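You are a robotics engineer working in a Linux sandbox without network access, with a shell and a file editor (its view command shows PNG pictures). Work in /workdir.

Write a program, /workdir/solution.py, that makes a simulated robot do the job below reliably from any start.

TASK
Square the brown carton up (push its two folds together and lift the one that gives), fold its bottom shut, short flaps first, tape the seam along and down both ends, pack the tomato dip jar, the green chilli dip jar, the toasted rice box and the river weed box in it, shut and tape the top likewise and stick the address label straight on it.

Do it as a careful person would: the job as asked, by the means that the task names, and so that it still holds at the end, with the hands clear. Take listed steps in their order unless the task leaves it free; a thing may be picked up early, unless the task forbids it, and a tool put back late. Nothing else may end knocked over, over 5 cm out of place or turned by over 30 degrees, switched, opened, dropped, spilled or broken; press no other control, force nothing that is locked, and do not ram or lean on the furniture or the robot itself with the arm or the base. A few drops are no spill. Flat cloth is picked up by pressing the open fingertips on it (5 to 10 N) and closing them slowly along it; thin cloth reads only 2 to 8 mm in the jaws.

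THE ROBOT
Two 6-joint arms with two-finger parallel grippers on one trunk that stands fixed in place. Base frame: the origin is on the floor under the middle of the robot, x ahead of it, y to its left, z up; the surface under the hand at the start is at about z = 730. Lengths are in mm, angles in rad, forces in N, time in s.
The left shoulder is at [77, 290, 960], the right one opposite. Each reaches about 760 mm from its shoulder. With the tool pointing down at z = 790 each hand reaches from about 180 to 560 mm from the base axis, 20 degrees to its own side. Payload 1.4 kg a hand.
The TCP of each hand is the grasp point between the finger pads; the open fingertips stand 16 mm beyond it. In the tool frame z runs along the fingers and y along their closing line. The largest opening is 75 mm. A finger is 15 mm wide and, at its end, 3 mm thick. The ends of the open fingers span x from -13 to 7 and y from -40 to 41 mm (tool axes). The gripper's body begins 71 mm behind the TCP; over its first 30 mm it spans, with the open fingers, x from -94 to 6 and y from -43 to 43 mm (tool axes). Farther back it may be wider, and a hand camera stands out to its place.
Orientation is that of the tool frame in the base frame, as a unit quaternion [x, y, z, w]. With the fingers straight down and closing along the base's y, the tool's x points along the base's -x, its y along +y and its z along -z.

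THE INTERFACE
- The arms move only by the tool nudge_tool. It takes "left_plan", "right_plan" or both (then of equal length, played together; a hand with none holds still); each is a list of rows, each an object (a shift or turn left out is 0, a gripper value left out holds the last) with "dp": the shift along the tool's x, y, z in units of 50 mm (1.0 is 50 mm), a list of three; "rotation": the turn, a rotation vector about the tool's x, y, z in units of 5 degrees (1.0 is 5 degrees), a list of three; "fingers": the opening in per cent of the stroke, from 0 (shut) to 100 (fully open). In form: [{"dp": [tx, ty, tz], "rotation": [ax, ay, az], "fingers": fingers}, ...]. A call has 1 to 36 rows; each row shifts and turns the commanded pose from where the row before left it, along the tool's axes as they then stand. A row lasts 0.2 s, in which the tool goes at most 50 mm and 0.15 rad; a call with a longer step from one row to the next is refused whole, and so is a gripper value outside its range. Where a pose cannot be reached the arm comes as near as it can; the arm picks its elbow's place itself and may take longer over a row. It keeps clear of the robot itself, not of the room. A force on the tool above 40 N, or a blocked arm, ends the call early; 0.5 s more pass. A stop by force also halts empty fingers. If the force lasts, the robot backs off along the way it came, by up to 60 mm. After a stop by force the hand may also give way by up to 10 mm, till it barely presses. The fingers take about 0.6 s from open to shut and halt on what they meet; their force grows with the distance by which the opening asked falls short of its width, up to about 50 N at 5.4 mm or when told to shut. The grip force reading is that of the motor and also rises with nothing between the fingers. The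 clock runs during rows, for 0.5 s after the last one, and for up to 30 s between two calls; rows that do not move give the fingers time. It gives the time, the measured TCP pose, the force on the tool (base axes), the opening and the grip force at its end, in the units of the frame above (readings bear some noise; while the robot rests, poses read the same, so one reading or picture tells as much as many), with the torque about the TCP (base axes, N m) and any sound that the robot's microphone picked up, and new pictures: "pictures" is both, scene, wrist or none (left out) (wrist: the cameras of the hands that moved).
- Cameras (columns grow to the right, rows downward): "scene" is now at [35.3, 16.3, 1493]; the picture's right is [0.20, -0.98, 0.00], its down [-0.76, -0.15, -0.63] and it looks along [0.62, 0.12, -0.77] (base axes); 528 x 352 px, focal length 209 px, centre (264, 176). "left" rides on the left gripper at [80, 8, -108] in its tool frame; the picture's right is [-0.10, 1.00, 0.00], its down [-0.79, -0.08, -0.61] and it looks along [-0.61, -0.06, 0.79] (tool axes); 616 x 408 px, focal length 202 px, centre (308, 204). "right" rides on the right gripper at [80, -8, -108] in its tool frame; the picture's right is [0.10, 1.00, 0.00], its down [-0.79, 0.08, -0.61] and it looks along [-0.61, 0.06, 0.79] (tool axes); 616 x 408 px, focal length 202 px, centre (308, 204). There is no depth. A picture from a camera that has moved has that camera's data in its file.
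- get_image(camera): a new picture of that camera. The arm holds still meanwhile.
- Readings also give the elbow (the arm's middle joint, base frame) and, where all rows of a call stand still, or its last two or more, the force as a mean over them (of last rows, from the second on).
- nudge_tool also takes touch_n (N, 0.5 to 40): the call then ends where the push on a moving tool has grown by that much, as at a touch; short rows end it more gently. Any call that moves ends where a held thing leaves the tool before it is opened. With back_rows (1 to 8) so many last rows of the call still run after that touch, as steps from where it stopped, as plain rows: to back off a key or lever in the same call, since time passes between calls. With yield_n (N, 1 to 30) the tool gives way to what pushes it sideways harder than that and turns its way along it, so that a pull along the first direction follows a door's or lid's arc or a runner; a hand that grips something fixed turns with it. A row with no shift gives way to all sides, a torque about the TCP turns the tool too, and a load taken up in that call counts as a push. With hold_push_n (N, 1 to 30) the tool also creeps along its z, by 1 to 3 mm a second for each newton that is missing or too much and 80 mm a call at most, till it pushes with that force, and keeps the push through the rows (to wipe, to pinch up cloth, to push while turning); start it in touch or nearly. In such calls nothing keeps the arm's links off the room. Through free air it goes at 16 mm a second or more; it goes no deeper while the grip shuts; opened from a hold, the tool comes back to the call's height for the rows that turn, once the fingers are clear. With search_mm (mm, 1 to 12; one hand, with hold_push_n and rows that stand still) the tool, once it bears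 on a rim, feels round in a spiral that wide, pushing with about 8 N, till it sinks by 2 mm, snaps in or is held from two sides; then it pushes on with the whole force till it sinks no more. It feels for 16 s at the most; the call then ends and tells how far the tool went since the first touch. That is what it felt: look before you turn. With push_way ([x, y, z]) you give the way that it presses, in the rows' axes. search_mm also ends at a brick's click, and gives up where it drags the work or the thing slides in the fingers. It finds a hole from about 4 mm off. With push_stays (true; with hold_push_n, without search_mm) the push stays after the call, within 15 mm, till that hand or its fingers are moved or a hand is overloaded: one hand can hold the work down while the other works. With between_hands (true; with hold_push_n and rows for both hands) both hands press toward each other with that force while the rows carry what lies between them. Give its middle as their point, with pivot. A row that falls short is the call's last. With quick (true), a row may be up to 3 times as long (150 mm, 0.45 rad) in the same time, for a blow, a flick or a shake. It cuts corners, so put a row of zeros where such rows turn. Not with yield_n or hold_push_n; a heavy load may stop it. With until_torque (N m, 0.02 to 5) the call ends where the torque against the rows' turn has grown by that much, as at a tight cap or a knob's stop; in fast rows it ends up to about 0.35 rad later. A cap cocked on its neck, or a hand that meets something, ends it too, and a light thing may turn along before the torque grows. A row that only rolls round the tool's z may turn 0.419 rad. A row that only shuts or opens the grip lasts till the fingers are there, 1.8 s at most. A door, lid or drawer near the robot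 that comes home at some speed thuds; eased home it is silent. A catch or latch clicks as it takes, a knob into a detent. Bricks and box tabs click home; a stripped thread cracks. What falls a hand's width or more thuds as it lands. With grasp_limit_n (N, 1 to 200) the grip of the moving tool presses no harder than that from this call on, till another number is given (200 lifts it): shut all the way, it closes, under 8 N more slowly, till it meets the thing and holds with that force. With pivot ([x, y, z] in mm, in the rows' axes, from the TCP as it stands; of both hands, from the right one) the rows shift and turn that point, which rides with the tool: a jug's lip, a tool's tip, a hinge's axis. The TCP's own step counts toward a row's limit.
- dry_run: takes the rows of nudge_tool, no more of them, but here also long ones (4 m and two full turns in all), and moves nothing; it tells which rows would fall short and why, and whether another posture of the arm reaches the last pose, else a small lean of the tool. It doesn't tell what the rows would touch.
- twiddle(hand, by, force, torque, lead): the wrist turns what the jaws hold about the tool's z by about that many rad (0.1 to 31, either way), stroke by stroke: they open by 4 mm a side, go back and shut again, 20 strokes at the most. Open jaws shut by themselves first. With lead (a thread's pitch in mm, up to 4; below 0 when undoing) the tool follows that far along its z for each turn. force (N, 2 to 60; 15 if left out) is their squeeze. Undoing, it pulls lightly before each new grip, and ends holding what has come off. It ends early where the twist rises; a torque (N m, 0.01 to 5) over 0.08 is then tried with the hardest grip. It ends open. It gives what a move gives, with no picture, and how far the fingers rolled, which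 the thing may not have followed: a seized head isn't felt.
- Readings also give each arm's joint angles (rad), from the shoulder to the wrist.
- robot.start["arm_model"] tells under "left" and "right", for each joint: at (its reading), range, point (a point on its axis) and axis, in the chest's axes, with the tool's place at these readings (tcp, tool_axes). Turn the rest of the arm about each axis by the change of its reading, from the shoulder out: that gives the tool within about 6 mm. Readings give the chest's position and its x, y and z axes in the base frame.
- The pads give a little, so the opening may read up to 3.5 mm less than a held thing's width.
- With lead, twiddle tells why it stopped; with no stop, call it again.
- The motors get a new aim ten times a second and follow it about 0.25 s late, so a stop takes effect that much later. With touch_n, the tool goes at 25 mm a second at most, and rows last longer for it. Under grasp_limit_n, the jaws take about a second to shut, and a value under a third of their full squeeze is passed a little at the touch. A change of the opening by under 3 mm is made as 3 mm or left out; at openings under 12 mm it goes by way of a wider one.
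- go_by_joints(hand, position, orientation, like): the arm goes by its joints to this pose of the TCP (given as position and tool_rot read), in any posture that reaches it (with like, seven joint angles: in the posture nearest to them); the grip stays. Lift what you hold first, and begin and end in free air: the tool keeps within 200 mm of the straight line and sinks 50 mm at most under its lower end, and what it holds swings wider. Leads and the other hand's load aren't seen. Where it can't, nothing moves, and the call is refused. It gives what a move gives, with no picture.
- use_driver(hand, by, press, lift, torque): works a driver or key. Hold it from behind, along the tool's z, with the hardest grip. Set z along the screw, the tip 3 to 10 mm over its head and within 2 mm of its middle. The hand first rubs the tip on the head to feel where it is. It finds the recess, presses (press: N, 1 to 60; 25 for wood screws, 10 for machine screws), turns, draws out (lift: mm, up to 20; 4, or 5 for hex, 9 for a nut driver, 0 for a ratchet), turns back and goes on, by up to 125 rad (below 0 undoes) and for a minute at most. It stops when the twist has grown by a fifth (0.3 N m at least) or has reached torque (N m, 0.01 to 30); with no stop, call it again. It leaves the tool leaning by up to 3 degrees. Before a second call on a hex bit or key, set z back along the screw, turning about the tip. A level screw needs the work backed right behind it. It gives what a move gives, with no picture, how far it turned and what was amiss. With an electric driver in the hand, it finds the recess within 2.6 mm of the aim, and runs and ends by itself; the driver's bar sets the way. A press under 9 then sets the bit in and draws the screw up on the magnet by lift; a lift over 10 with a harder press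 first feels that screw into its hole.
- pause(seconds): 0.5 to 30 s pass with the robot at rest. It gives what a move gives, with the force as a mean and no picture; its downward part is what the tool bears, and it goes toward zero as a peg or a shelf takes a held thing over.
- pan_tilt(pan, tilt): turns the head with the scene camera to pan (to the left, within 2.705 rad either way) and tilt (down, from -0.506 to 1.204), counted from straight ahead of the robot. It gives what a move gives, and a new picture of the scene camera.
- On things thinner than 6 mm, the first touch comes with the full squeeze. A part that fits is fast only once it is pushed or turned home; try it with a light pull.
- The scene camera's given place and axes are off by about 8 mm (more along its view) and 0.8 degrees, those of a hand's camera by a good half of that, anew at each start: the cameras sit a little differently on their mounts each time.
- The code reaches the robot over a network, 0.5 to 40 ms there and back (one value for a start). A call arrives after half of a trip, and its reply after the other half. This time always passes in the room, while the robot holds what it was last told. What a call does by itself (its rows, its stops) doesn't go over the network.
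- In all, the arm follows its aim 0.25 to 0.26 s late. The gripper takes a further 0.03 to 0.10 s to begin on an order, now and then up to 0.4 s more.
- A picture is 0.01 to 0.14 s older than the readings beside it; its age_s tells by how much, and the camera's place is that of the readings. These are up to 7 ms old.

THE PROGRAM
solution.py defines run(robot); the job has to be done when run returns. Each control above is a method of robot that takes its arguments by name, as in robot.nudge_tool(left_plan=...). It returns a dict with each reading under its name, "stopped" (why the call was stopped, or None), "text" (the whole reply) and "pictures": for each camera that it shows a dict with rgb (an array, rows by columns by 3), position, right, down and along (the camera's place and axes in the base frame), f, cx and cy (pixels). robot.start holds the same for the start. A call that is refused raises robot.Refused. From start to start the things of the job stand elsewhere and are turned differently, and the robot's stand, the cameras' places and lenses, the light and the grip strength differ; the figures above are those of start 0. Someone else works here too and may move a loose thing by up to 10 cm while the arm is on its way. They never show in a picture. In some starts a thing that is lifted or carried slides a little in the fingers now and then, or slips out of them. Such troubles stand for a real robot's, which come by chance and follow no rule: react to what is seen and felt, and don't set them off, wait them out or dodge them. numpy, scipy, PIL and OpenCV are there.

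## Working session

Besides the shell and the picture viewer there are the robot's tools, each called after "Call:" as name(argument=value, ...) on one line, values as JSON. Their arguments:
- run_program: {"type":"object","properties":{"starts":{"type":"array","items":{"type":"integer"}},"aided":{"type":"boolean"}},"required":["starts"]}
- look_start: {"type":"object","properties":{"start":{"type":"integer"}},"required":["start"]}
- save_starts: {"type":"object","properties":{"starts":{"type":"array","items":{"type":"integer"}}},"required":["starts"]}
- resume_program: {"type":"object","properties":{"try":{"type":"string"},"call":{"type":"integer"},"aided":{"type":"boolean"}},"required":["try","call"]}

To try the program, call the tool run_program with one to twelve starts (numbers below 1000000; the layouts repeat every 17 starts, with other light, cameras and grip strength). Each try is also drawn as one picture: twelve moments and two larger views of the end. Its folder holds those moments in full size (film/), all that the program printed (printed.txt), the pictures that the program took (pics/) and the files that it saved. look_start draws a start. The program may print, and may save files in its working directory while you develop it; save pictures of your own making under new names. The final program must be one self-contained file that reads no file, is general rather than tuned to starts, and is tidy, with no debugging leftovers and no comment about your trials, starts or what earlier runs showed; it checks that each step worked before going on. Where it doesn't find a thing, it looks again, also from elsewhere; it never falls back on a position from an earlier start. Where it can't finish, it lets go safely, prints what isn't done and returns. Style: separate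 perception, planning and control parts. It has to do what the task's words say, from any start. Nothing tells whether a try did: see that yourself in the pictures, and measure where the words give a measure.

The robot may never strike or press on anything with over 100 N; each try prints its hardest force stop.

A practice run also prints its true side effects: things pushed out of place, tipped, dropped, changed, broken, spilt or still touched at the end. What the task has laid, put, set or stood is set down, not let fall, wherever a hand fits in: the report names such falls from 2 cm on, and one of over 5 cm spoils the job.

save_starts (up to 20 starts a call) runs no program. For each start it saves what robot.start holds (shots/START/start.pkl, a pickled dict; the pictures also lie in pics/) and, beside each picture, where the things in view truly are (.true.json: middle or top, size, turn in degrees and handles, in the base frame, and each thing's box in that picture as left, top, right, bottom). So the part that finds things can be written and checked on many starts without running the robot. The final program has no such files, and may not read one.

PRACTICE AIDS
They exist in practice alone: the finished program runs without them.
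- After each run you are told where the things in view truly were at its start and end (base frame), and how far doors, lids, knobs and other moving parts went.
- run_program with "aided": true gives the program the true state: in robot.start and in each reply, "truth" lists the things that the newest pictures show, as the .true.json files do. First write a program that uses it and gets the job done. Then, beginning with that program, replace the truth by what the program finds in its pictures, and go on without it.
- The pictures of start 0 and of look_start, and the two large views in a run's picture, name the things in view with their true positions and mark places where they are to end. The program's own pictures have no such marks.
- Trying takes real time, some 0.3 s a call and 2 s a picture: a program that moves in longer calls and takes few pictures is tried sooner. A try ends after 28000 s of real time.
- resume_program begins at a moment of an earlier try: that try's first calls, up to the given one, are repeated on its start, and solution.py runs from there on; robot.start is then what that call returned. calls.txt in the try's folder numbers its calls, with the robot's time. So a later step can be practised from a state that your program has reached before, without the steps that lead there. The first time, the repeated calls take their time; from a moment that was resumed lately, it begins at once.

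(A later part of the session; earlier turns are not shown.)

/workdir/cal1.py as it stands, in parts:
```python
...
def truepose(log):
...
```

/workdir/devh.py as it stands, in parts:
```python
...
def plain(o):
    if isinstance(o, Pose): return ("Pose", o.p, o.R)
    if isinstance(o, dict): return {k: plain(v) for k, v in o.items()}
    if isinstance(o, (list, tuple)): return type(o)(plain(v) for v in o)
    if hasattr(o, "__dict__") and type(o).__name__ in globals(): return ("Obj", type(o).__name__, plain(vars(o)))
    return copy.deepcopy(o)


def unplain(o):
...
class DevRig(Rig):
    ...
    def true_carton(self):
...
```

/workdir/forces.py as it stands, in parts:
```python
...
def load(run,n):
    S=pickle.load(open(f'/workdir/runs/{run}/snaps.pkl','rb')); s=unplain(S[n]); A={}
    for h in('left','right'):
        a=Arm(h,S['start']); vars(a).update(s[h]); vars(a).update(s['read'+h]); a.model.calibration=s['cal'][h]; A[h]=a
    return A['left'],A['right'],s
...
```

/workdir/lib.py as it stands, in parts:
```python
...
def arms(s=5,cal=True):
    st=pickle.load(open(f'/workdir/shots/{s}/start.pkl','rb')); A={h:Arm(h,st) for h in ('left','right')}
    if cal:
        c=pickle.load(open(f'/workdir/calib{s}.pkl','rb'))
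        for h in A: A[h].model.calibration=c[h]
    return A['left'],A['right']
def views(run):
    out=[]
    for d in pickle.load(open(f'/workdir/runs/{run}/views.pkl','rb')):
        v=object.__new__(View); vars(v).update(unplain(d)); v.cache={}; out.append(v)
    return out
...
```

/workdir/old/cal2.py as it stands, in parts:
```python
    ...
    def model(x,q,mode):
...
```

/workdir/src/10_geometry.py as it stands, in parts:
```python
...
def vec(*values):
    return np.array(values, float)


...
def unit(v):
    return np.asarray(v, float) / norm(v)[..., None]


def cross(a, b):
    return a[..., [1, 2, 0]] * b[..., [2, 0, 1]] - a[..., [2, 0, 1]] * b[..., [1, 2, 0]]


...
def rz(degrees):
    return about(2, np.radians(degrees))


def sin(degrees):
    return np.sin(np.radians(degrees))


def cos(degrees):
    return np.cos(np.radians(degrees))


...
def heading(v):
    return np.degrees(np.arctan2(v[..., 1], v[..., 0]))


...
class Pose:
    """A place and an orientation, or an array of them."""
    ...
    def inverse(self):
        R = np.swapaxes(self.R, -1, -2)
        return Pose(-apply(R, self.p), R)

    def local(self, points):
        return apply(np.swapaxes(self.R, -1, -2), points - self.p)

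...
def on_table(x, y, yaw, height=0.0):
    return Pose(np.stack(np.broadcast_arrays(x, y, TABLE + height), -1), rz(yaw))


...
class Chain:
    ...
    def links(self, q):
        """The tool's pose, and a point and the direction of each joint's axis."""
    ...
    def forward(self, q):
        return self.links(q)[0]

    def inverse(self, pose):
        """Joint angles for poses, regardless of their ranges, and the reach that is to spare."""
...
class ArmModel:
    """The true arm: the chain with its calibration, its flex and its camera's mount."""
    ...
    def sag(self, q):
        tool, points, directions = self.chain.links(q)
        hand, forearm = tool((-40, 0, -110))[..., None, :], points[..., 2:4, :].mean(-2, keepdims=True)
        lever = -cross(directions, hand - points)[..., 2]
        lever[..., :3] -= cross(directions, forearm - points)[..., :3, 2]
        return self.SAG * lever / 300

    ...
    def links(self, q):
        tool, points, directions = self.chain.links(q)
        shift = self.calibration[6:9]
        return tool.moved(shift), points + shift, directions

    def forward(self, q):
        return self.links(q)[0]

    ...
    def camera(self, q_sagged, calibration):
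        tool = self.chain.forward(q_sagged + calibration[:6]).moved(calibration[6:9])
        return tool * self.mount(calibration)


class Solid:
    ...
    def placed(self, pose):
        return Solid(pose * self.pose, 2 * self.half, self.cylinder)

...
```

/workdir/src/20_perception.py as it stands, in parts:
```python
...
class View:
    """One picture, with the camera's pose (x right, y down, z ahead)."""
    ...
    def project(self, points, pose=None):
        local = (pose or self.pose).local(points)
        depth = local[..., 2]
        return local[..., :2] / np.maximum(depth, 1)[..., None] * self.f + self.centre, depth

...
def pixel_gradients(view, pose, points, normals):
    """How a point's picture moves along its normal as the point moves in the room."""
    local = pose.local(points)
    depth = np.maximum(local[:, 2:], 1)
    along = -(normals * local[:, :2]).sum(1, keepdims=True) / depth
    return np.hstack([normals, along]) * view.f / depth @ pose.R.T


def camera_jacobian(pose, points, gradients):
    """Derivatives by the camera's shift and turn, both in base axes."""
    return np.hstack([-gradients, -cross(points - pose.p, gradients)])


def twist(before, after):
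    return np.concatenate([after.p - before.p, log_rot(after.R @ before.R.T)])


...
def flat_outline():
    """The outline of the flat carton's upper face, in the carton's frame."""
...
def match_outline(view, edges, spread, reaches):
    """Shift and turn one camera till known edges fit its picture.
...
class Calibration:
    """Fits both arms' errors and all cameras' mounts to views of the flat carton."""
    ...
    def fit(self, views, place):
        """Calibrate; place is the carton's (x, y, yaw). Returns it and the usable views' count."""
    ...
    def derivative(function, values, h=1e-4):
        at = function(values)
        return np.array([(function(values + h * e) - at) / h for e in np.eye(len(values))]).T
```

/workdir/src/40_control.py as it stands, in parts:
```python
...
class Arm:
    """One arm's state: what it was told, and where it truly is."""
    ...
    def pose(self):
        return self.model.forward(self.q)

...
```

View /workdir/pics/a.png

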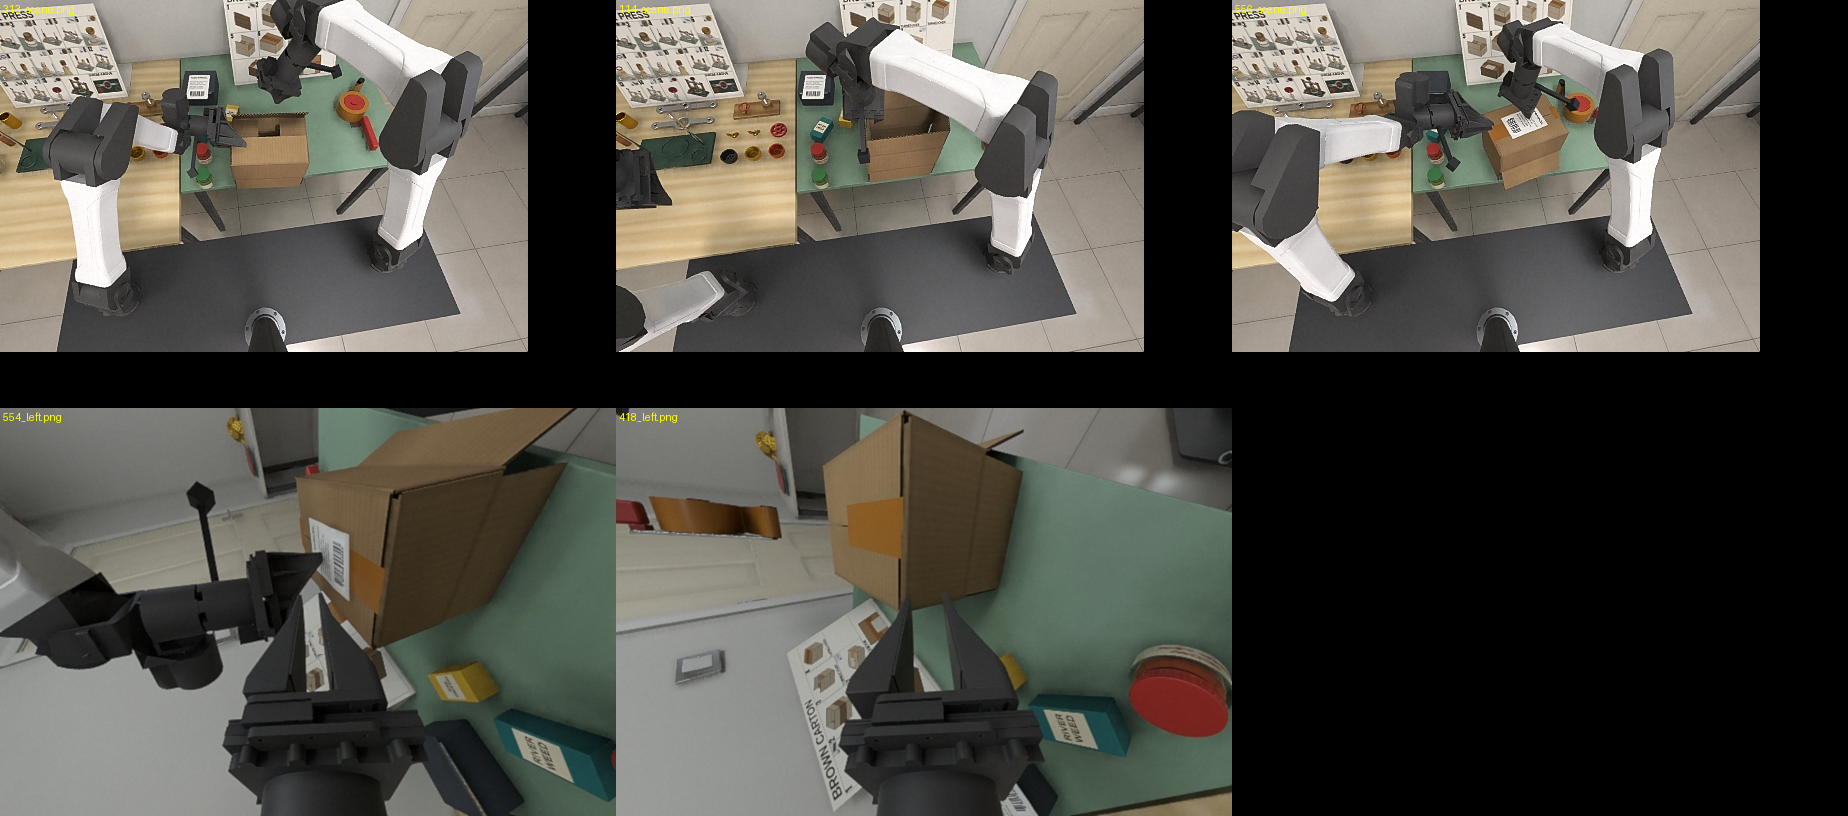

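```bash
cd /workdir && cat > cal4.py <<'EOF'
from lib import *
import json
np.set_printoptions(precision=1,suppress=True,linewidth=200)
def truth_place(s,vs):
    b=object.__new__(DevRig); b.gauge=Pose(); T={}
    j=json.load(open(f'shots/{s}/pics/000_scene.true.json')); j=j if isinstance(j,list) else j['things']
    for t in j+[t for v in vs for t in v.truth or []]: T[t['name']]=t
    b.seen=b.T=T; c=b.true_carton(); o=c.pose((0,0,-78.5)); return vec(o[0],o[1],heading(c.pose.R[:,0]))
if __name__=='__main__':
  data=[]
  for s in (0,5,7):
    vs=views(f'070_start{s}'); place=truth_place(s,vs)
    st=unplain(pickle.load(open(f'runs/070_start{s}/snaps.pkl','rb')))['start']
    A={h:Arm(h,st) for h in('left','right')}; C=Calibration({h:a.model for h,a in A.items()})
    t=time.time(); pl,n=C.fit(vs,place+(6,-6,1)); print(s,pl-place,n,round(time.time()-t,1))
    for h,a in A.items():
        c=a.model.calibration; print('  ',h,np.degrees(c[:6]),c[6:12],np.degrees(c[12:]))
    E=flat_outline().placed(on_table(*pl))
    for v in vs:
        v.pose=C.camera(v); P,_,_,found,good=match_outline(v,E,vec(30,30,30,.1,.1,.1),(8,5,3,3))
        d=twist(v.pose,P)
        if v.name!='scene':
            tip=v.pose.local(A[v.name].model.forward(v.q+A[v.name].model.calibration[:6]).p)
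            if s==5: print('    ',v.name,good.sum(),found.sum(),d[:3],np.degrees(d[3:]),'tip',P(tip)-v.pose(tip),np.degrees(v.q).round(0))
        else: print('    ',v.name,good.sum(),found.sum(),d[:3],np.degrees(d[3:]))
EOF
python cal4.py
```

```text
0 [-7.9  0.2 -0.1] {'left': 12, 'right': 11, 'scene': 3} 2.5
   left [-0.5 -0.5 -0.6  3.  -2.   1.9] [ 8.1  3.6 -1.8  1.9 -4.5 -4.7] [ 0.3 -0.2  0.3]
   right [ 0.3 -1.1  0.7  1.8  1.6  1.2] [5.6 2.2 0.4 0.8 0.5 8. ] [-0.1  0.2  0.9]
     scene 264 266 [-2.6 -8.1  1.3] [ 0.6 -0.2  0.1]
     scene 265 266 [2.  1.4 1. ] [-0.1  0.4  0.2]
     scene 266 266 [1.4 3.  2.2] [-0.1  0.2 -0.1]
5 [-9.4 -4.9  0.3] {'left': 12, 'right': 12, 'scene': 3} 2.3
   left [-0.7 -1.  -0.1  0.3 -0.4 -2.5] [-11.2 -10.7  -2.8  -1.9  -3.9  -5. ] [ 0.2 -0.6  0.8]
   right [-0.1 -0.9  0.8  4.2 -1.1 -1.7] [13.8 -5.  -2.2 -0.9 -0.8  1.9] [ 0.1  0.1 -0.3]
     scene 266 267 [ 1.   0.  -0.9] [ 0.   0.3 -0. ]
     scene 268 268 [2.  5.  2.5] [-0.5  0.1  0. ]
     scene 263 263 [ 0.5  5.8 -1.8] [-0.4  0.  -0.1]
     right 151 153 [0.2 0.2 1.2] [-0.1 -0.2  0.2] tip [0.2 0.5 1.5] [-22.  56.  64.  78.  37.  -8.]
     right 229 229 [-0.1 -2.9  0.2] [ 0.4 -0.1 -0.1] tip [ 0.1 -2.4  0.6] [ 10.   6. 100.  58.  87.   8.]
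     right 136 136 [-4.2 -1.9 -0.1] [ 0.5 -0.7  0.3] tip [-3.4 -0.9  0.5] [ 36.  45.  60.  80. 136.  57.]
     right 147 149 [-0.9 -0.8 -1.8] [-0.1 -0.2 -0. ] tip [-0.9 -0.9 -1.3] [ 48. -25. 127.  58. 133. 105.]
     right 141 142 [0.2 1.5 1.9] [-0.2 -0.  -0. ] tip [0.2 1.2 2.1] [-10. -41. 138.  50.  79. 107.]
     right 216 224 [-0.4  0.4 -1.8] [ 0.4 -0.4  0.4] tip [-0.4  1.1 -1. ] [-57.  13. 130.  67.  29. 106.]
     right 173 173 [-0.4 -1.6 -0.9] [ 0.  -0.4  0.2] tip [ 0.4 -1.2 -0.2] [ 52.  21. 132.   9. 147. -52.]
     right 231 244 [0.8 2.9 0.8] [-0.6  0.1 -0.4] tip [0.5 1.6 0.9] [ 73. -30. 138.  63. 131. -97.]
     right 148 150 [-5.2  7.8 -4.6] [-0.3 -0.9 -0.4] tip [-3.3  7.2 -4.6] [ 21. -35. 132.  46.  89. -74.]
     right 137 140 [-4.3  5.6  1.7] [-0.6 -0.5 -0.6] tip [-2.9  5.3  0.3] [ -17.   12.   97.   72.   45. -104.]
     right 127 127 [ 0.5 -3.2 -2.1] [ 0.4 -0.   0.2] tip [ 0.1 -2.8 -1.2] [ -29.  -36.  136.   55.   48. -103.]
     right 225 226 [-0.4 -0.4 -2.8] [-0.3 -0.4 -0.1] tip [ 0.1 -0.9 -2.4] [ 62.  44.  91.  80. 143. -89.]
     left 203 207 [-2.9 -1.1 -0.3] [ 0.2 -0.3  0. ] tip [-2.4 -0.8 -0.2] [43. 48. 34. 77. 74. 22.]
     left 166 166 [ 0.5 -1.4  1.6] [0.1 0.1 0.4] tip [ 1.2 -0.7  1.3] [51. 28. 82. 39. 88.  7.]
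     left 135 135 [-0.8 -1.3 -0.4] [-0.  -0.4  0.2] tip [-0.7 -0.8  0.6] [ 64.  54.  41.  64. 126. 101.]
     left 126 126 [-2.2 -2.9  0.4] [ 0.3 -0.2 -0.1] tip [-2.  -2.9  0.9] [ 61.   7. 111.  19. 115. 103.]
     left 126 130 [-0.2  1.7 -2.6] [-0.1 -0.2 -0.4] tip [-0.3  0.9 -2.1] [ 30.  26. 133. -38.  49. 110.]
     left 192 195 [ 0.4 -0.3  0.3] [ 0.1  0.1 -0.1] tip [ 0.  -0.1  0.1] [ 19.  32.  92.  30.  32. 105.]
     left 247 247 [-4.3 -0.9  2.7] [ 0.1 -0.5  0.3] tip [-3.  -0.8  2.3] [ 15.  64.  40.  80.  37. 109.]
     left 197 197 [-0.3  0.   0.2] [0.  0.1 0.2] tip [-0.3  0.2  0.1] [ 78.  61.  42.  62. 132. -89.]
     left 163 163 [-2.1 -1.4 -0.7] [ 0.3 -0.3  0. ] tip [-1.5 -0.7 -0.7] [ 83.  30.  93.  28. 145. -90.]
     left 247 247 [ 0.4 -0.1 -1.2] [-0.1  0.  -0.1] tip [ 0.3 -0.2 -1.1] [  53.    5.  107.   27.   84. -105.]
     left 172 172 [-0.9 -0.6  2.2] [ 0.3 -0.2  0.1] tip [-0.5 -0.5  1.6] [  39.   41.   49.   67.   64. -111.]
     left 179 180 [ 2.8  1.4 -0.2] [ 0.1  0.3 -0.3] tip [ 1.8  1.4 -0.4] [  60.   23.  134.  -38.  107. -107.]
7 [-8.9 -1.9 -0. ] {'left': 12, 'right': 12, 'scene': 3} 2.4
   left [-0.4  0.2 -0.7  3.4 -1.2 -0.2] [ 7.8  1.1  0.5  3.1 -4.2 -1.3] [-0.4  0.2  1.2]
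   right [-0.1 -0.5  0.6 -5.   0.7 -2.5] [-22.2   2.7   7.7   3.6   1.3   7.4] [0.4 0.  0.4]
     scene 249 265 [ 4.7 -0.3  1. ] [ 0.2  0.3 -0.1]
     scene 256 268 [4.3 2.9 2.5] [-0.3  0.4 -0. ]
     scene 259 267 [ 3.2 -1.6  3.4] [ 0.2  0.3 -0. ]
```

```bash
cd /workdir && cat > cal5.py <<'EOF'
from cal4 import *
from cal1 import truepose
D=[]
def add(tag,vs,A,place):
    C=Calibration({h:a.model for h,a in A.items()}); pl,n=C.fit(vs,place); E=flat_outline().placed(on_table(*pl)); G=on_table(*place)*on_table(*pl).inverse()
    for h in A:
        rows=[]; prev=None
        for v in vs:
            if v.name!=h: continue
            v.pose=C.camera(v); P,tg,nr,found,good=match_outline(v,E,vec(30,30,30,.1,.1,.1),(8,5,3,3))
            J=camera_jacobian(P,E.points[good],pixel_gradients(v,P,E.points[good],nr[good]))
            if good.sum()>100: rows.append(dict(P=G*P,q=v.q_read,H=J.T@J,prev=prev,cmd=getattr(v,'q_command',None),G=G.R))
            prev=v.q_read
        D.append((tag,h,A[h].model.given_mount,A[h].model.calibration,rows))
for s in (0,5,7):
    vs=views(f'070_start{s}'); st=unplain(pickle.load(open(f'runs/070_start{s}/snaps.pkl','rb')))['start']
    add(s,vs,{h:Arm(h,st) for h in('left','right')},truth_place(s,vs))
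for s in (5,11,13):
    st=pickle.load(open(f'shots/{s}/start.pkl','rb')); log=pickle.load(open(f'runs/012_start{s}/log.pkl','rb'))
    o,R=truepose(log); A={h:Arm(h,st) for h in ('left','right')}; vs=[]
    for r in log[1:]:
        for h,p in r['pictures'].items():
            v=View(h,p)
            if h!='scene':
                m=A[h].model; q=m.chain.inverse(Pose(*r['p'+h[0]]))[0]; v.q=q+m.sag(q); v.q_read=q; v.opening=0; v.tool=m.forward(q)
            vs.append(v)
    add(100+s,vs,A,vec(o[0],o[1],heading(R[:,0])))
pickle.dump(plain(D),open('cal5.pkl','wb')); print([(d[0],d[1],len(d[4])) for d in D])
EOF
python cal5.py 2>&1 | tail -3
cat > cal6.py <<'EOF'
from lib import *
np.set_printoptions(precision=2,suppress=True,linewidth=200)
D=unplain(pickle.load(open('cal5.pkl','rb'))); AR=dict(zip(('left','right'),arms(5,False)))
def lever(m,q):
    tool,points,directions=m.chain.links(q)
    hand,forearm=tool((-30,0,-110)),points[2:4].mean(0)
    l=-cross(directions,hand-points)[:,2]; l[:3]-=cross(directions,forearm-points)[:3,2]; l[:2]-=.6*cross(directions,points[1:3].mean(0)-points)[:2,2]
    return l/300
def run(feat,show=False):
    out=[];co=[]
    for tag,h,mount,cal,rows in D:
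        m=AR[h].model; m.given_mount=mount; A=[];y=[];T=[]
        for r in rows:
            q=r['q']; P=m.camera(q,cal); e=twist(P,r['P'])
            J=Calibration.derivative(lambda c:twist(P,m.camera(q,c)),cal)
            F=feat(m,q,r,J[:,:6],P); A.append(np.hstack([J,F])); y.append(e+J@cal)
            d=m.forward(q).p-m.calibration[6:9]-P.p; M=np.eye(6); M[:3,3:]=-np.cross(np.eye(3),d); T.append(np.diag([1,1,1,200,200,200])@M)
        A=np.vstack([t@a for t,a in zip(T,A)]); y=np.concatenate([t@a for t,a in zip(T,y)])
        sp=np.concatenate([ArmModel.SPREAD*1.5,np.full(A.shape[1]-15,.05)])
        Hi=np.linalg.inv(A.T@A+np.diag(1/sp**2)); x=Hi@A.T@y; res=y-A@x
        dof=len(y)-np.trace(Hi@A.T@A); out.append(np.sqrt(res@res/dof)); co.append(x)
    print(np.array(out),round(np.mean(out),2))
    if show:
        for d,x in zip(D,co): print('  ',d[0],d[1][0],np.degrees(x[15:]))
    return np.array(co)
if __name__=='__main__':
    print('none',end=' '); run(lambda m,q,r,J,P:np.zeros((6,0)))
    print('grav',end=' '); run(lambda m,q,r,J,P:(J*lever(m,q))[:,1:],1)
    print('sign',end=' '); run(lambda m,q,r,J,P:np.hstack([(J*lever(m,q))[:,1:],J*np.tanh(lever(m,q)*20)]))
    print('back',end=' '); run(lambda m,q,r,J,P:np.hstack([(J*lever(m,q))[:,1:],J*(0 if r['prev'] is None else np.tanh((q-r['prev'])*20))]),1)
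    print('scale',end=' '); run(lambda m,q,r,J,P:np.hstack([(J*lever(m,q))[:,1:],J*q]),1)
    print('sincos',end=' '); run(lambda m,q,r,J,P:np.hstack([(J*lever(m,q))[:,1:],J*np.sin(q),J*np.cos(q)]))
EOF
python cal6.py
```

```text
[(0, 'left', 12), (0, 'right', 11), (5, 'left', 12), (5, 'right', 12), (7, 'left', 12), (7, 'right', 12), (105, 'left', 23), (105, 'right', 26), (111, 'left', 24), (111, 'right', 26), (113, 'left', 26), (113, 'right', 26)]
none [4.21 4.34 1.01 1.79 2.25 6.03 1.56 1.62 1.56 1.74 8.07 3.72] 3.16
grav [4.04 4.29 1.03 1.85 2.21 6.21 1.55 1.58 1.52 1.73 8.14 3.59] 3.14
   0 l [-0.19  2.95  1.66  1.95 -3.62]
   0 r [ 0.44  0.31  4.65  2.48 -1.09]
   5 l [-0.03 -0.08  0.04  0.79  0.88]
   5 r [-0.06 -0.16  0.66 -0.18 -0.44]
   7 l [ 0.15  0.39  2.1   3.72 -3.14]
   7 r [-0.02 -1.17  0.89  2.08 -3.15]
   105 l [0.16 0.68 0.13 0.41 0.26]
   105 r [0.19 0.29 1.72 1.59 2.67]
   111 l [ 0.31  0.51  0.92 -0.82 -1.67]
   111 r [ 0.18  0.17 -0.51 -1.58  2.07]
   113 l [-0.    1.22 -2.39  7.53 -4.64]
   113 r [ 0.66 -0.1   1.54  4.23 -0.91]
sign [4.13 4.35 1.06 1.86 2.25 6.33 1.56 1.55 1.52 1.71 8.2  3.58] 3.17
back [3.59 4.33 0.97 1.8  2.13 6.5  1.57 1.55 1.53 1.73 8.21 3.62] 3.13
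   0 l [-0.09  0.34 -0.26  3.28 -2.61  0.34 -0.57 -1.82 -1.82  0.39 -0.05]
   0 r [ 0.39  0.63  6.68  1.49 -0.49 -0.48  0.14  0.2   0.59 -0.15  0.5 ]
   5 l [ 0.02 -0.01 -0.13  0.56 -0.17 -0.16 -0.04  0.09  0.1  -0.1  -0.14]
   5 r [-0.08 -0.32  0.44 -0.26 -0.41 -0.28 -0.17 -0.2  -0.03  0.02  0.01]
   7 l [ 0.15  1.01  0.97  2.38 -1.2  -0.26 -0.05 -0.05 -0.32 -0.24 -0.12]
   7 r [-0.11 -1.44  0.71  1.86 -3.24 -0.38 -0.15 -0.33 -0.12  0.01 -0.08]
   105 l [ 0.14  0.61 -0.35  0.22 -0.19  0.03 -0.04 -0.04 -0.06 -0.09 -0.05]
   105 r [ 0.19 -0.19  1.59  1.96  2.36 -0.07 -0.11 -0.18 -0.17  0.03  0.07]
   111 l [ 0.25  0.55  0.38 -2.12 -1.6   0.04 -0.01  0.02 -0.11 -0.1  -0.  ]
   111 r [ 0.2  -0.   -0.54 -1.94  1.92 -0.06 -0.15 -0.07 -0.01 -0.    0.05]
   113 l [ 0.07  2.22 -2.97  6.31 -3.58 -0.25 -0.22  0.11 -0.21 -0.32  0.26]
   113 r [ 0.75 -0.43  2.21  2.07 -0.44  0.06 -0.16  0.01  0.09 -0.25  0.06]
scale [3.96 4.38 1.02 1.88 2.17 6.42 1.53 1.5  1.47 1.72 8.17 3.59] 3.15
   0 l [-1.6   3.14 -0.66  1.66 -0.92  0.92  0.87 -2.33 -2.06  0.08  0.01]
   0 r [-0.24  1.17  6.77  3.84  0.89 -0.18  1.5   0.44  2.78  0.26  0.35]
   5 l [ 0.36  0.03 -0.43  0.54  0.04 -0.24 -0.4   0.34  0.11 -0.07 -0.04]
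   5 r [-0.92  0.4   0.28 -0.09 -0.94 -0.13  1.42 -0.06 -0.01  0.03 -0.07]
   7 l [ 0.63  1.05 -1.7   0.13 -1.05 -0.89 -1.4  -0.89 -1.49 -0.7   0.08]
   7 r [ 1.   -2.2   1.42 -2.57 -2.16 -0.14 -2.18 -0.75 -0.24 -0.73  0.06]
   105 l [-0.16  0.63 -0.83 -0.3   0.76 -0.19  0.03 -0.62 -0.65 -0.18  0.06]
   105 r [-0.62  0.07  3.5  -0.45  1.85 -0.22  0.81 -0.61  0.2  -0.43  0.02]
   111 l [-0.1   1.02  1.34  0.99 -0.84  0.1   0.03 -0.8  -0.43  0.45  0.15]
   111 r [-0.01  0.08 -0.12 -2.2   3.12  0.25  0.05 -0.4  -0.15 -0.07  0.07]
   113 l [-1.25 -0.22  3.33 -6.35 -0.74  0.2   0.63 -1.92 -0.34 -2.17  0.21]
   113 r [-1.15  0.46  2.23 -1.68 -0.16  0.15  2.53 -0.86 -0.33 -1.06  0.07]
sincos [3.84 4.4  1.04 1.96 2.29 6.51 1.54 1.47 1.43 1.69 8.08 3.61] 3.15
```

```bash
cd /workdir && cat > t.py <<'EOF'
from cal6 import *
def base(m,q,r,J,P):
    return np.array([np.r_[cross(a,P.p-m.chain.base),a] for a in (X,Y)]).T
def rad(m,q,r,J,P):
    tool,points,d=m.chain.links(q)
    return np.array([np.r_[100*v,0,0,0] for v in (unit(points[1]-points[0]),unit(points[2]-points[1]),unit(points[3]-points[2]),unit(points[4]-points[3]),d[1])]).T
def twi(m,q,r,J,P):
    tool,points,d=m.chain.links(q)
    return np.array([np.r_[cross(v,P.p-points[i]),v] for i,v in ((1,unit(points[1]-points[0])),(2,unit(points[2]-points[1])),(3,unit(points[3]-points[2])),(4,unit(points[4]-points[3])))]).T
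print('base',end=' '); run(base,1)
print('len',end=' '); run(rad)
print('twist',end=' '); run(twi)
for k in (0,5,10):
    tag,h,mount,cal,rows=D[k]; m=AR[h].model; m.given_mount=mount; print(tag,h,np.degrees(cal[:6]),cal[6:12])
    for r in rows[:13]:
        P=m.camera(r['q']+m.sag(r['q']),cal); e=twist(P,r['P']); print('   ',np.degrees(r['q']).round(0),e[:3].round(0),np.degrees(e[3:]).round(1), (np.sqrt(np.diag(np.linalg.inv(r['H']))[:3].sum())*.2).round(1))
EOF
python t.py
```

```text
base [4.22 4.33 0.93 1.78 2.2  5.97 1.52 1.6  1.57 1.68 8.12 3.73] 3.14
   0 l [ 0.02 -0.74]
   0 r [-0.12  0.79]
   5 l [ 0.36 -0.16]
   5 r [-0.2  -0.27]
   7 l [1.13 0.82]
   7 r [0.65 0.98]
   105 l [ 0.23 -0.35]
   105 r [-0.29  0.05]
   111 l [-0.21 -0.22]
   111 r [-0.19 -0.59]
   113 l [0.69 0.1 ]
   113 r [0.16 0.4 ]
len [3.62 4.19 1.   1.83 2.13 6.   1.52 1.41 1.49 1.65 7.92 3.52] 3.02
twist [4.27 4.39 1.   1.84 2.19 6.02 1.57 1.62 1.58 1.73 8.14 3.75] 3.18
0 left [-0.46 -0.49 -0.58  3.04 -2.04  1.94] [ 8.05  3.55 -1.77  1.88 -4.47 -4.7 ]
    [ 44.  47.  41.  69.  72. -33.] [11.  2. -1.] [-0.2  0.  -0.5] 0.5
    [51. 25. 81. 34. 86.  2.] [5. 1. 1.] [ 0.  -0.1  0.1] 0.5
    [12. 62. 46. 77. 29. 65.] [ 4. -0. -3.] [-0.3 -0.3 -0.2] 0.5
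    [38. 48. 64. 44. 66. 94.] [ 6.  5. -0.] [-0.9 -0.3 -0.1] 0.6
    [ 19.  25. 101.  26.  32. 105.] [ 8.  4. -2.] [-0.7 -0.  -0.3] 0.7
    [ 36.  25. 137. -41.  72. 104.] [ 9. -8. 12.] [1.3 1.5 1.1] 2.6
    [ 65.   2. 115.  21. 117. 106.] [ 13.  15. -23.] [-1.9 -1.7 -1.2] 1.9
    [ 67.  46.  52.  61. 127. 105.] [  4.  24. -12.] [-2.7 -1.7 -1.8] 0.8
    [ 81.  29.  93.  30. 130. -95.] [11.  3. -0.] [-0.1  0.4 -0.1] 0.5
    [  78.    6.  136.  -13.  121. -105.] [10. -0.  1.] [ 0.2  0.4 -0.3] 0.5
    [  38.   17.  109.   11.   66. -107.] [ 6. -0.  3.] [ 0.4 -0.   0.3] 0.5
    [ 75.  58.  45.  64. 127. -99.] [ 5.  0. -1.] [-0.2 -0.3  0.1] 0.4
7 right [-0.14 -0.47  0.65 -4.97  0.66 -2.49] [-22.22   2.69   7.69   3.58   1.25   7.44]
    [-30.  46.  73.  79.  38. -20.] [3. 3. 1.] [-0.4 -0.9  0.1] 0.7
    [  6.   1. 105.  58.  88.   6.] [16. -6.  2.] [0.9 1.  0.6] 0.5
    [-38.  18. 137.   2.  36.  47.] [ 6.  1. -2.] [ 0.2 -0.3  0.4] 1.1
    [-28. -40. 137.  54.  69.  92.] [37. 17. 21.] [-1.   4.1 -1.5] 1.7
    [-65.  21. 120.  79.  33.  94.] [11.  1. -4.] [ 0.5 -0.3  0.7] 0.6
    [ 43. -36. 132.  57. 130.  98.] [9. 6. 2.] [ 0.   0.2 -0.2] 1.2
    [ 49.  56.  74.  75. 148.  13.] [17. -8. 17.] [1.5 2.9 0.8] 0.8
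    [ 74. -28. 136.  69. 136. -88.] [10. -0.  2.] [0.1 0.1 0.1] 0.7
    [ 15. -49. 137.  53.  85. -86.] [ 1. 18. -7.] [-1.  -1.8 -0.7] 1.4
    [-44. -31. 133.  65.  42. -98.] [ 5. 30. -9.] [-1.1 -1.  -1.3] 1.6
    [ 18.  32.  76.  78.  98. -93.] [5. 2. 2.] [ 0.  -0.5  0.6] 0.6
    [  50.   32.  116.   50.  146. -105.] [11.  3. -1.] [-0.1  0.1 -0.4] 0.3
113 left [ 0.51  0.2  -1.94  1.15  1.41  2.14] [-0.77  1.73  2.44  1.36  6.6   3.32]
    [ 31.  12. 101.  29.  50.  -0.] [ 5. -3. -5.] [-0.1 -0.6 -0.6] 0.5
    [ 49.  27.  92.  20.  67. -21.] [ 9. -0. -1.] [-0.2 -0.  -1.1] 1.7
    [ 32.  34.  90.   6.  83. -28.] [16. -1. -2.] [-0.3  0.  -1.7] 0.7
    [ 40.  33.  77.  19.  98. -36.] [20. -0. -2.] [-0.5  0.8 -2.3] 0.4
    [ 61.   8. 102.  26.  91. -15.] [ 8. -1. -2.] [-0.1  0.  -1. ] 1.1
    [ 71.  29. 105.  11. 115.  -3.] [ 6. -1. -2.] [-0.  -0.1 -0.2] 0.5
    [ 40.  19.  85.  42. 106.  12.] [15. -9.  8.] [ 0.6  1.2 -0.3] 0.6
    [45. 29. 91. 21. 83. 11.] [  9. -15.   8.] [1.3 0.7 0.8] 0.5
    [ 50.  29. 108.  -0.  82. -13.] [ 5.  1. -2.] [-0.3 -0.4 -0.3] 0.4
    [ 42.   3. 136. -14.  62.   2.] [ 11. -16.   8.] [1.1 0.7 0.4] 0.5
    [ 38.   2. 126.  -4.  63.  19.] [ 10. -14.   6.] [1.1 0.5 0.2] 0.6
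    [ 37.   8. 107.  24.  84.  48.] [  5. -19.  11.] [1.6 0.6 0.6] 0.8
    [ 70.  39.  72.  27. 112.  29.] [ 3.  1. -5.] [-0.6 -0.6 -0.7] 0.4
```

```bash
cd /workdir && cat > t.py <<'EOF'
from cal4 import *
ims=[]
for s,h,idx in ((0,'left',(6,7)),(7,'right',(3,9))):
    vs=views(f'070_start{s}'); place=truth_place(s,vs)
    st=unplain(pickle.load(open(f'runs/070_start{s}/snaps.pkl','rb')))['start']
    A={h:Arm(h,st) for h in('left','right')}; C=Calibration({h:a.model for h,a in A.items()})
    pl,n=C.fit(vs,place); E=flat_outline().placed(on_table(*pl)); print(vs[-1].f,vs[5].f)
    for i in idx:
        v=[v for v in vs if v.name==h][i]; v.pose=C.camera(v); P,tg,nr,found,good=match_outline(v,E,vec(30,30,30,.1,.1,.1),(8,5,3,3))
        im=cv2.resize(v.rgb[...,::-1],None,fx=1.5,fy=1.5)
        for p in v.project(E.points)[0]: cv2.circle(im,tuple((p*1.5).astype(int).tolist()),1,(255,0,0),-1)
        for p in v.project(E.points,P)[0][good]: cv2.circle(im,tuple((p*1.5).astype(int).tolist()),1,(0,255,255),-1)
        ims.append(im[:450,100:820])
cv2.imwrite('pics/a.png',np.vstack([np.hstack(ims[:2]),np.hstack(ims[2:])]))
EOF
python t.py; cat runs/070_start0/pics/0*_left.json | head -c 700
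```

```text
202.1 202.1
202.1 202.1
{"position": [224.3, 149.5, 1067.7], "right": [0.0984, 0.9952, 0.0028], "down": [0.7848, -0.0793, 0.6146], "along": [0.6118, -0.0582, -0.7889], "f": 202.1, "cx": 308.0, "cy": 204.0, "age_s": 0.042}{"position": [400.9, 43.7, 1033.1], "right": [0.9975, 0.0679, 0.0214], "down": [0.0068, -0.3907, 0.9205], "along": [0.0709, -0.918, -0.3902], "f": 202.1, "cx": 308.0, "cy": 204.0, "age_s": 0.033}{"position": [292.3, 10.2, 1006.8], "right": [0.8348, 0.5502, -0.0195], "down": [0.1379, -0.1748, 0.9749], "along": [0.533, -0.8165, -0.2218], "f": 202.1, "cx": 308.0, "cy": 204.0, "age_s": 0.02}{"position": [474.9, 108.8, 1064.9], "right": [-0.8216, 0.4238, -0.3813], "down": [0.5482, 0.7709, -0.3243], "alo
```

View /workdir/pics/a.png

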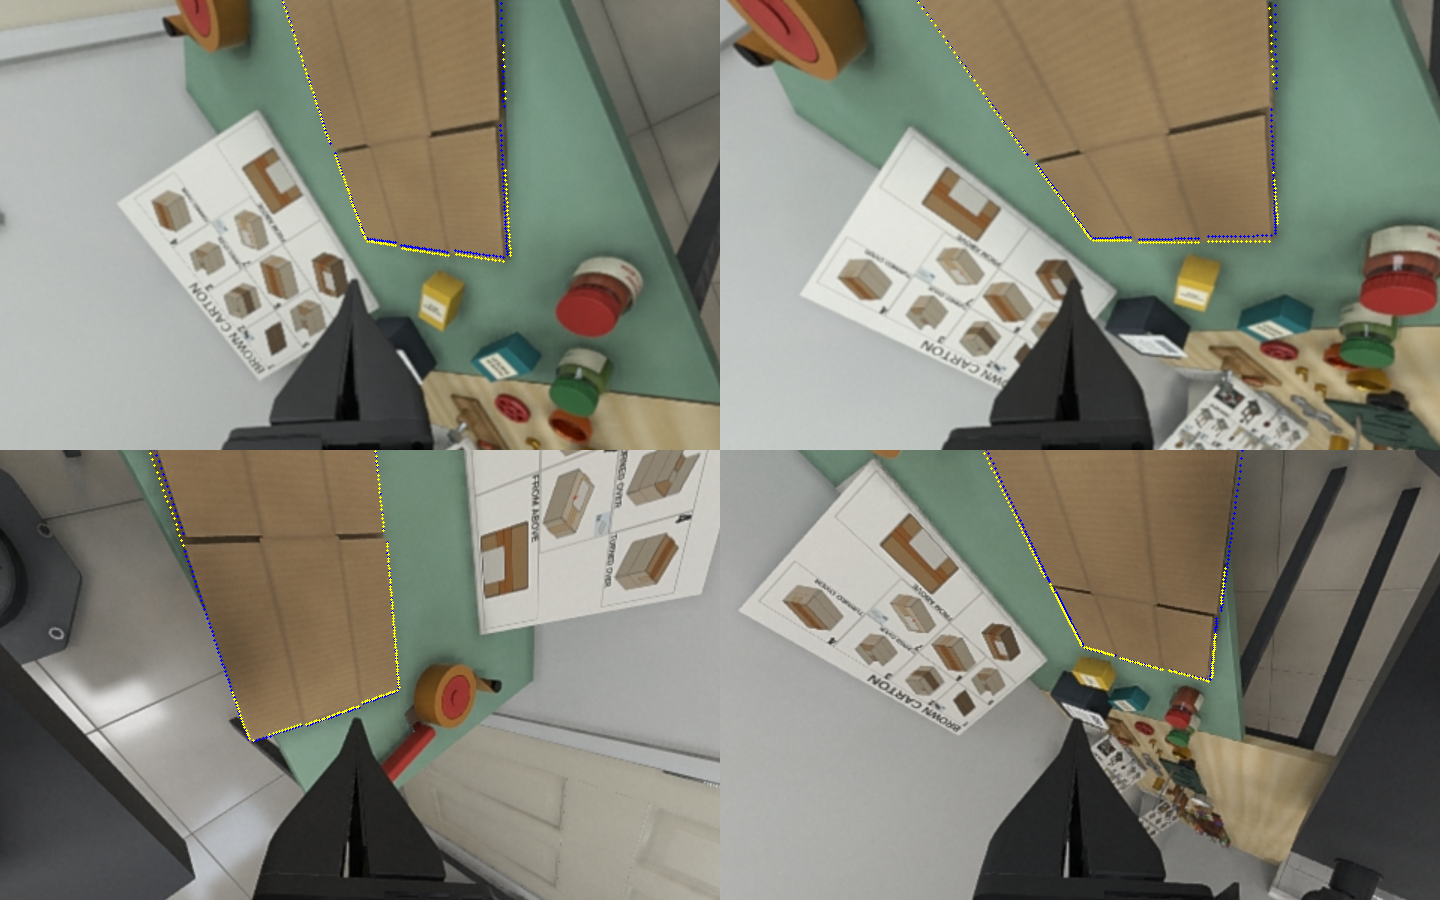

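```bash
cd /workdir
cat > t.py <<'EOF'
from cal4 import *
np.set_printoptions(precision=2,suppress=True,linewidth=200)
T=pickle.load(open('things.pkl','rb')); rows={}
for s in range(17):
    st=pickle.load(open(f'shots/{s}/start.pkl','rb')); pl=truth_place(s,[]); C=on_table(*pl)
    for cam in('scene','left','right'):
        v=View(cam,st['pictures'][cam]); rgb=v.rgb.reshape(-1,3).astype(float); ch=np.log(rgb[:,[0,2]]+4)-np.log(rgb[:,1:2]+4)
        k=(np.abs(ch).max(1)<.15)&(rgb.min(1)>90)&(rgb.max(1)<245)
        if k.sum()>500: rows.setdefault('grey '+cam,[]).append([*np.median(ch[k],0),np.median(rgb[k,1])])
        k=(ch[:,0]<-.12)&(ch[:,0]>-.45)&(ch[:,1]<-.03)&(ch[:,1]>-.3)&(rgb[:,1]>70)
        if k.sum()>500: rows.setdefault('table '+cam,[]).append([*np.median(ch[k],0),np.median(rgb[k,1])])
        k=(ch[:,0]>.2)&(ch[:,0]<.5)&(ch[:,1]<-.25)&(ch[:,1]>-.7)&(rgb[:,1]>50)
        if k.sum()>1500: rows.setdefault('card '+cam,[]).append([*np.median(ch[k],0),np.median(rgb[k,1])])
        if cam=='scene':
            for n,t in T[s].items():
                if 'dip' in n or 'box' in n:
                    p=v.project(vec(*t['centre'])+Z*t['size'][2]/2+(0 if 'dip' in n else rz(t['yaw'])@vec(0,-t['size'][1]/2+6,-3)))[0].astype(int); c=v.rgb[p[1],p[0]].astype(float)
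                    if np.ptp(c)>35: rows.setdefault(n,[]).append([*(np.log(c[[0,2]]+4)-np.log(c[1]+4)),c.max()])
for k,r in sorted(rows.items()): print(k,len(r),*np.percentile(r,(0,50,100),axis=0).T)
EOF
python t.py 2>&1 | grep -v -i warn; python - <<'EOF'
import cv2,numpy as np,glob
ims=[]
for s in range(9):
    f=sorted(glob.glob(f'/workdir/runs/070_start{s}/pics/*_scene.png'))[5]
    ims.append(cv2.resize(cv2.imread(f)[50:280,140:420],None,fx=1.7,fy=1.7,interpolation=cv2.INTER_CUBIC))
cv2.imwrite('/workdir/pics/a.png',np.vstack([np.hstack(ims[i:i+3]) for i in (0,3,6)]))
EOF
```

```text
card left 15 [0.21 0.24 0.3 ] [-0.5  -0.37 -0.3 ] [ 72.  95. 130.]
card right 13 [0.21 0.22 0.28] [-0.46 -0.35 -0.32] [ 72. 107. 117.]
card scene 9 [0.21 0.22 0.24] [-0.43 -0.35 -0.32] [ 84. 111. 124.]
green chilli dip jar 14 [-0.67 -0.58 -0.54] [-0.58 -0.53 -0.48] [ 90.  107.5 136. ]
grey left 17 [-0.1   0.01  0.07] [-0.09 -0.04  0.02] [126. 163. 180.]
grey right 17 [-0.07  0.02  0.07] [-0.09 -0.07  0.  ] [126. 158. 176.]
grey scene 17 [-0.06  0.    0.04] [-0.08 -0.04  0.01] [144. 171. 203.]
river weed box 12 [-0.93 -0.73 -0.6 ] [-0.07  0.    0.08] [ 62.   99.5 134. ]
table left 17 [-0.31 -0.19 -0.14] [-0.19 -0.15 -0.07] [108. 135. 170.]
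table right 17 [-0.29 -0.19 -0.15] [-0.18 -0.15 -0.09] [115. 140. 166.]
table scene 17 [-0.26 -0.2  -0.17] [-0.2  -0.15 -0.11] [112. 138. 165.]
toasted rice box 16 [0.   0.16 0.21] [-1.07 -0.96 -0.22] [106. 177. 255.]
tomato dip jar 17 [0.76 1.04 1.11] [-0.2  -0.12 -0.06] [116. 144. 195.]
```

View /workdir/pics/a.png

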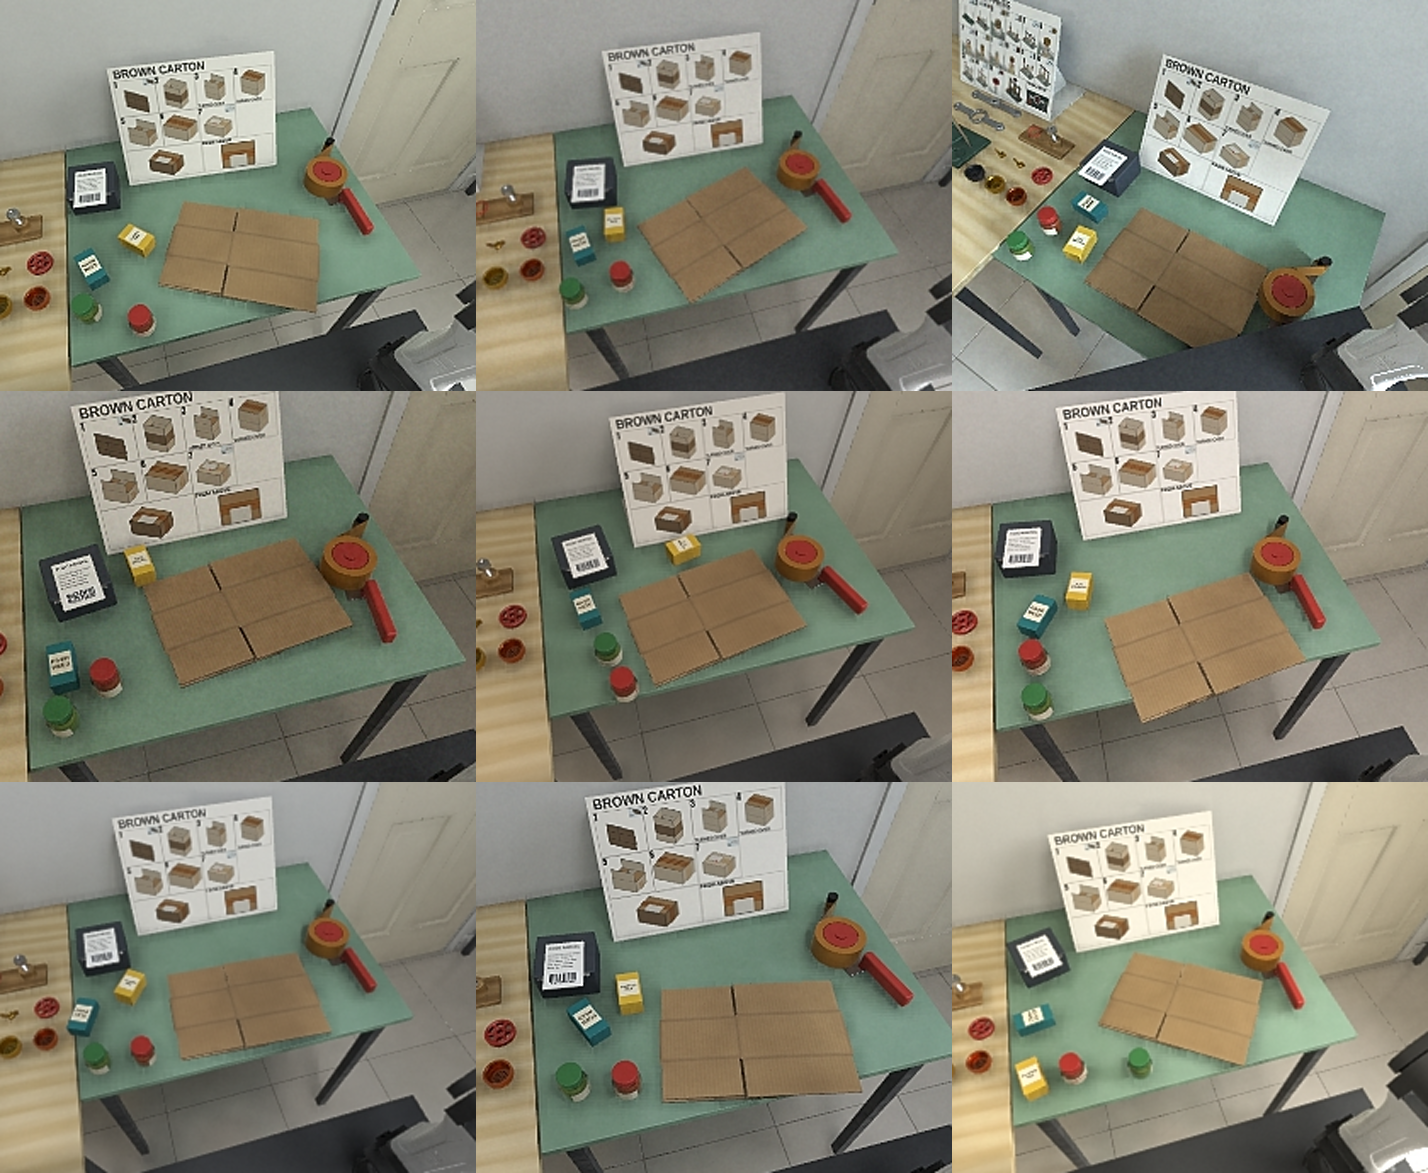

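```bash
cd /workdir && cp -r src old/src_070 && cp devh.py xlib.py old/src_070/ && cat > t.py <<'EOF'
from lib import *
v=views('070_start5'); ims=[]
for i in (3,4,9,16,17,21):
    ims.append(v[i].rgb[:250,:,::-1])
cv2.imwrite('pics/a.png',np.vstack([np.hstack(ims[:2]),np.hstack(ims[2:4]),np.hstack(ims[4:])]))
def ch(v,pts):
    for n,(x,y) in pts.items():
        c=v.rgb[y-1:y+2,x-1:x+2].reshape(-1,3).mean(0); print(n,c.round(0),(np.log(c[[0,2]]+4)-np.log(c[1]+4)).round(2).tolist())
v=views('054_start5'); v=[x for x in v if x.name=='left'][-1]
ch(v,dict(tape=(258,118),card_top=(255,60),card_side=(330,100),table=(480,150),redlid=(560,295),redside=(565,262),teal=(495,340),yellow=(398,265),roll=(55,105),white=(215,290),wall=(100,330),door=(100,170),floor=(450,30)))
v=views('061_start5'); v=[x for x in v if x.name=='left'][-1]
ch(v,dict(tape=(370,175),card_top=(350,110),card_side=(450,140),card_lit=(430,50),table=(560,200),teal=(590,345),yellow=(475,270),label=(320,130),feeder=(470,350),hand=(200,200)))
EOF
python t.py
```

```text
tape [134.  90.  37.] [0.38, -0.84]
card_top [135. 113.  82.] [0.17, -0.3]
card_side [70. 57. 38.] [0.19, -0.37]
table [ 96. 117. 103.] [-0.2, -0.12]
redlid [120.  36.  32.] [1.14, -0.11]
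redside [75. 31. 24.] [0.83, -0.22]
teal [28. 72. 72.] [-0.86, 0.0]
yellow [103.  84.  29.] [0.19, -0.99]
roll [118.  78.  36.] [0.4, -0.72]
white [172. 172. 167.] [-0.0, -0.03]
wall [148. 150. 148.] [-0.01, -0.01]
door [150. 147. 135.] [0.01, -0.08]
floor [129. 127. 121.] [0.02, -0.04]
tape [111.  73.  31.] [0.41, -0.78]
card_top [112.  92.  65.] [0.19, -0.33]
card_side [59. 48. 31.] [0.19, -0.41]
card_lit [114.  94.  67.] [0.19, -0.33]
table [ 81. 101.  86.] [-0.21, -0.16]
teal [15. 39. 39.] [-0.81, -0.0]
yellow [94. 77. 25.] [0.19, -1.04]
label [161. 163. 161.] [-0.01, -0.01]
feeder [23. 27. 29.] [-0.15, 0.07]
hand [40. 41. 40.] [-0.02, -0.02]
```

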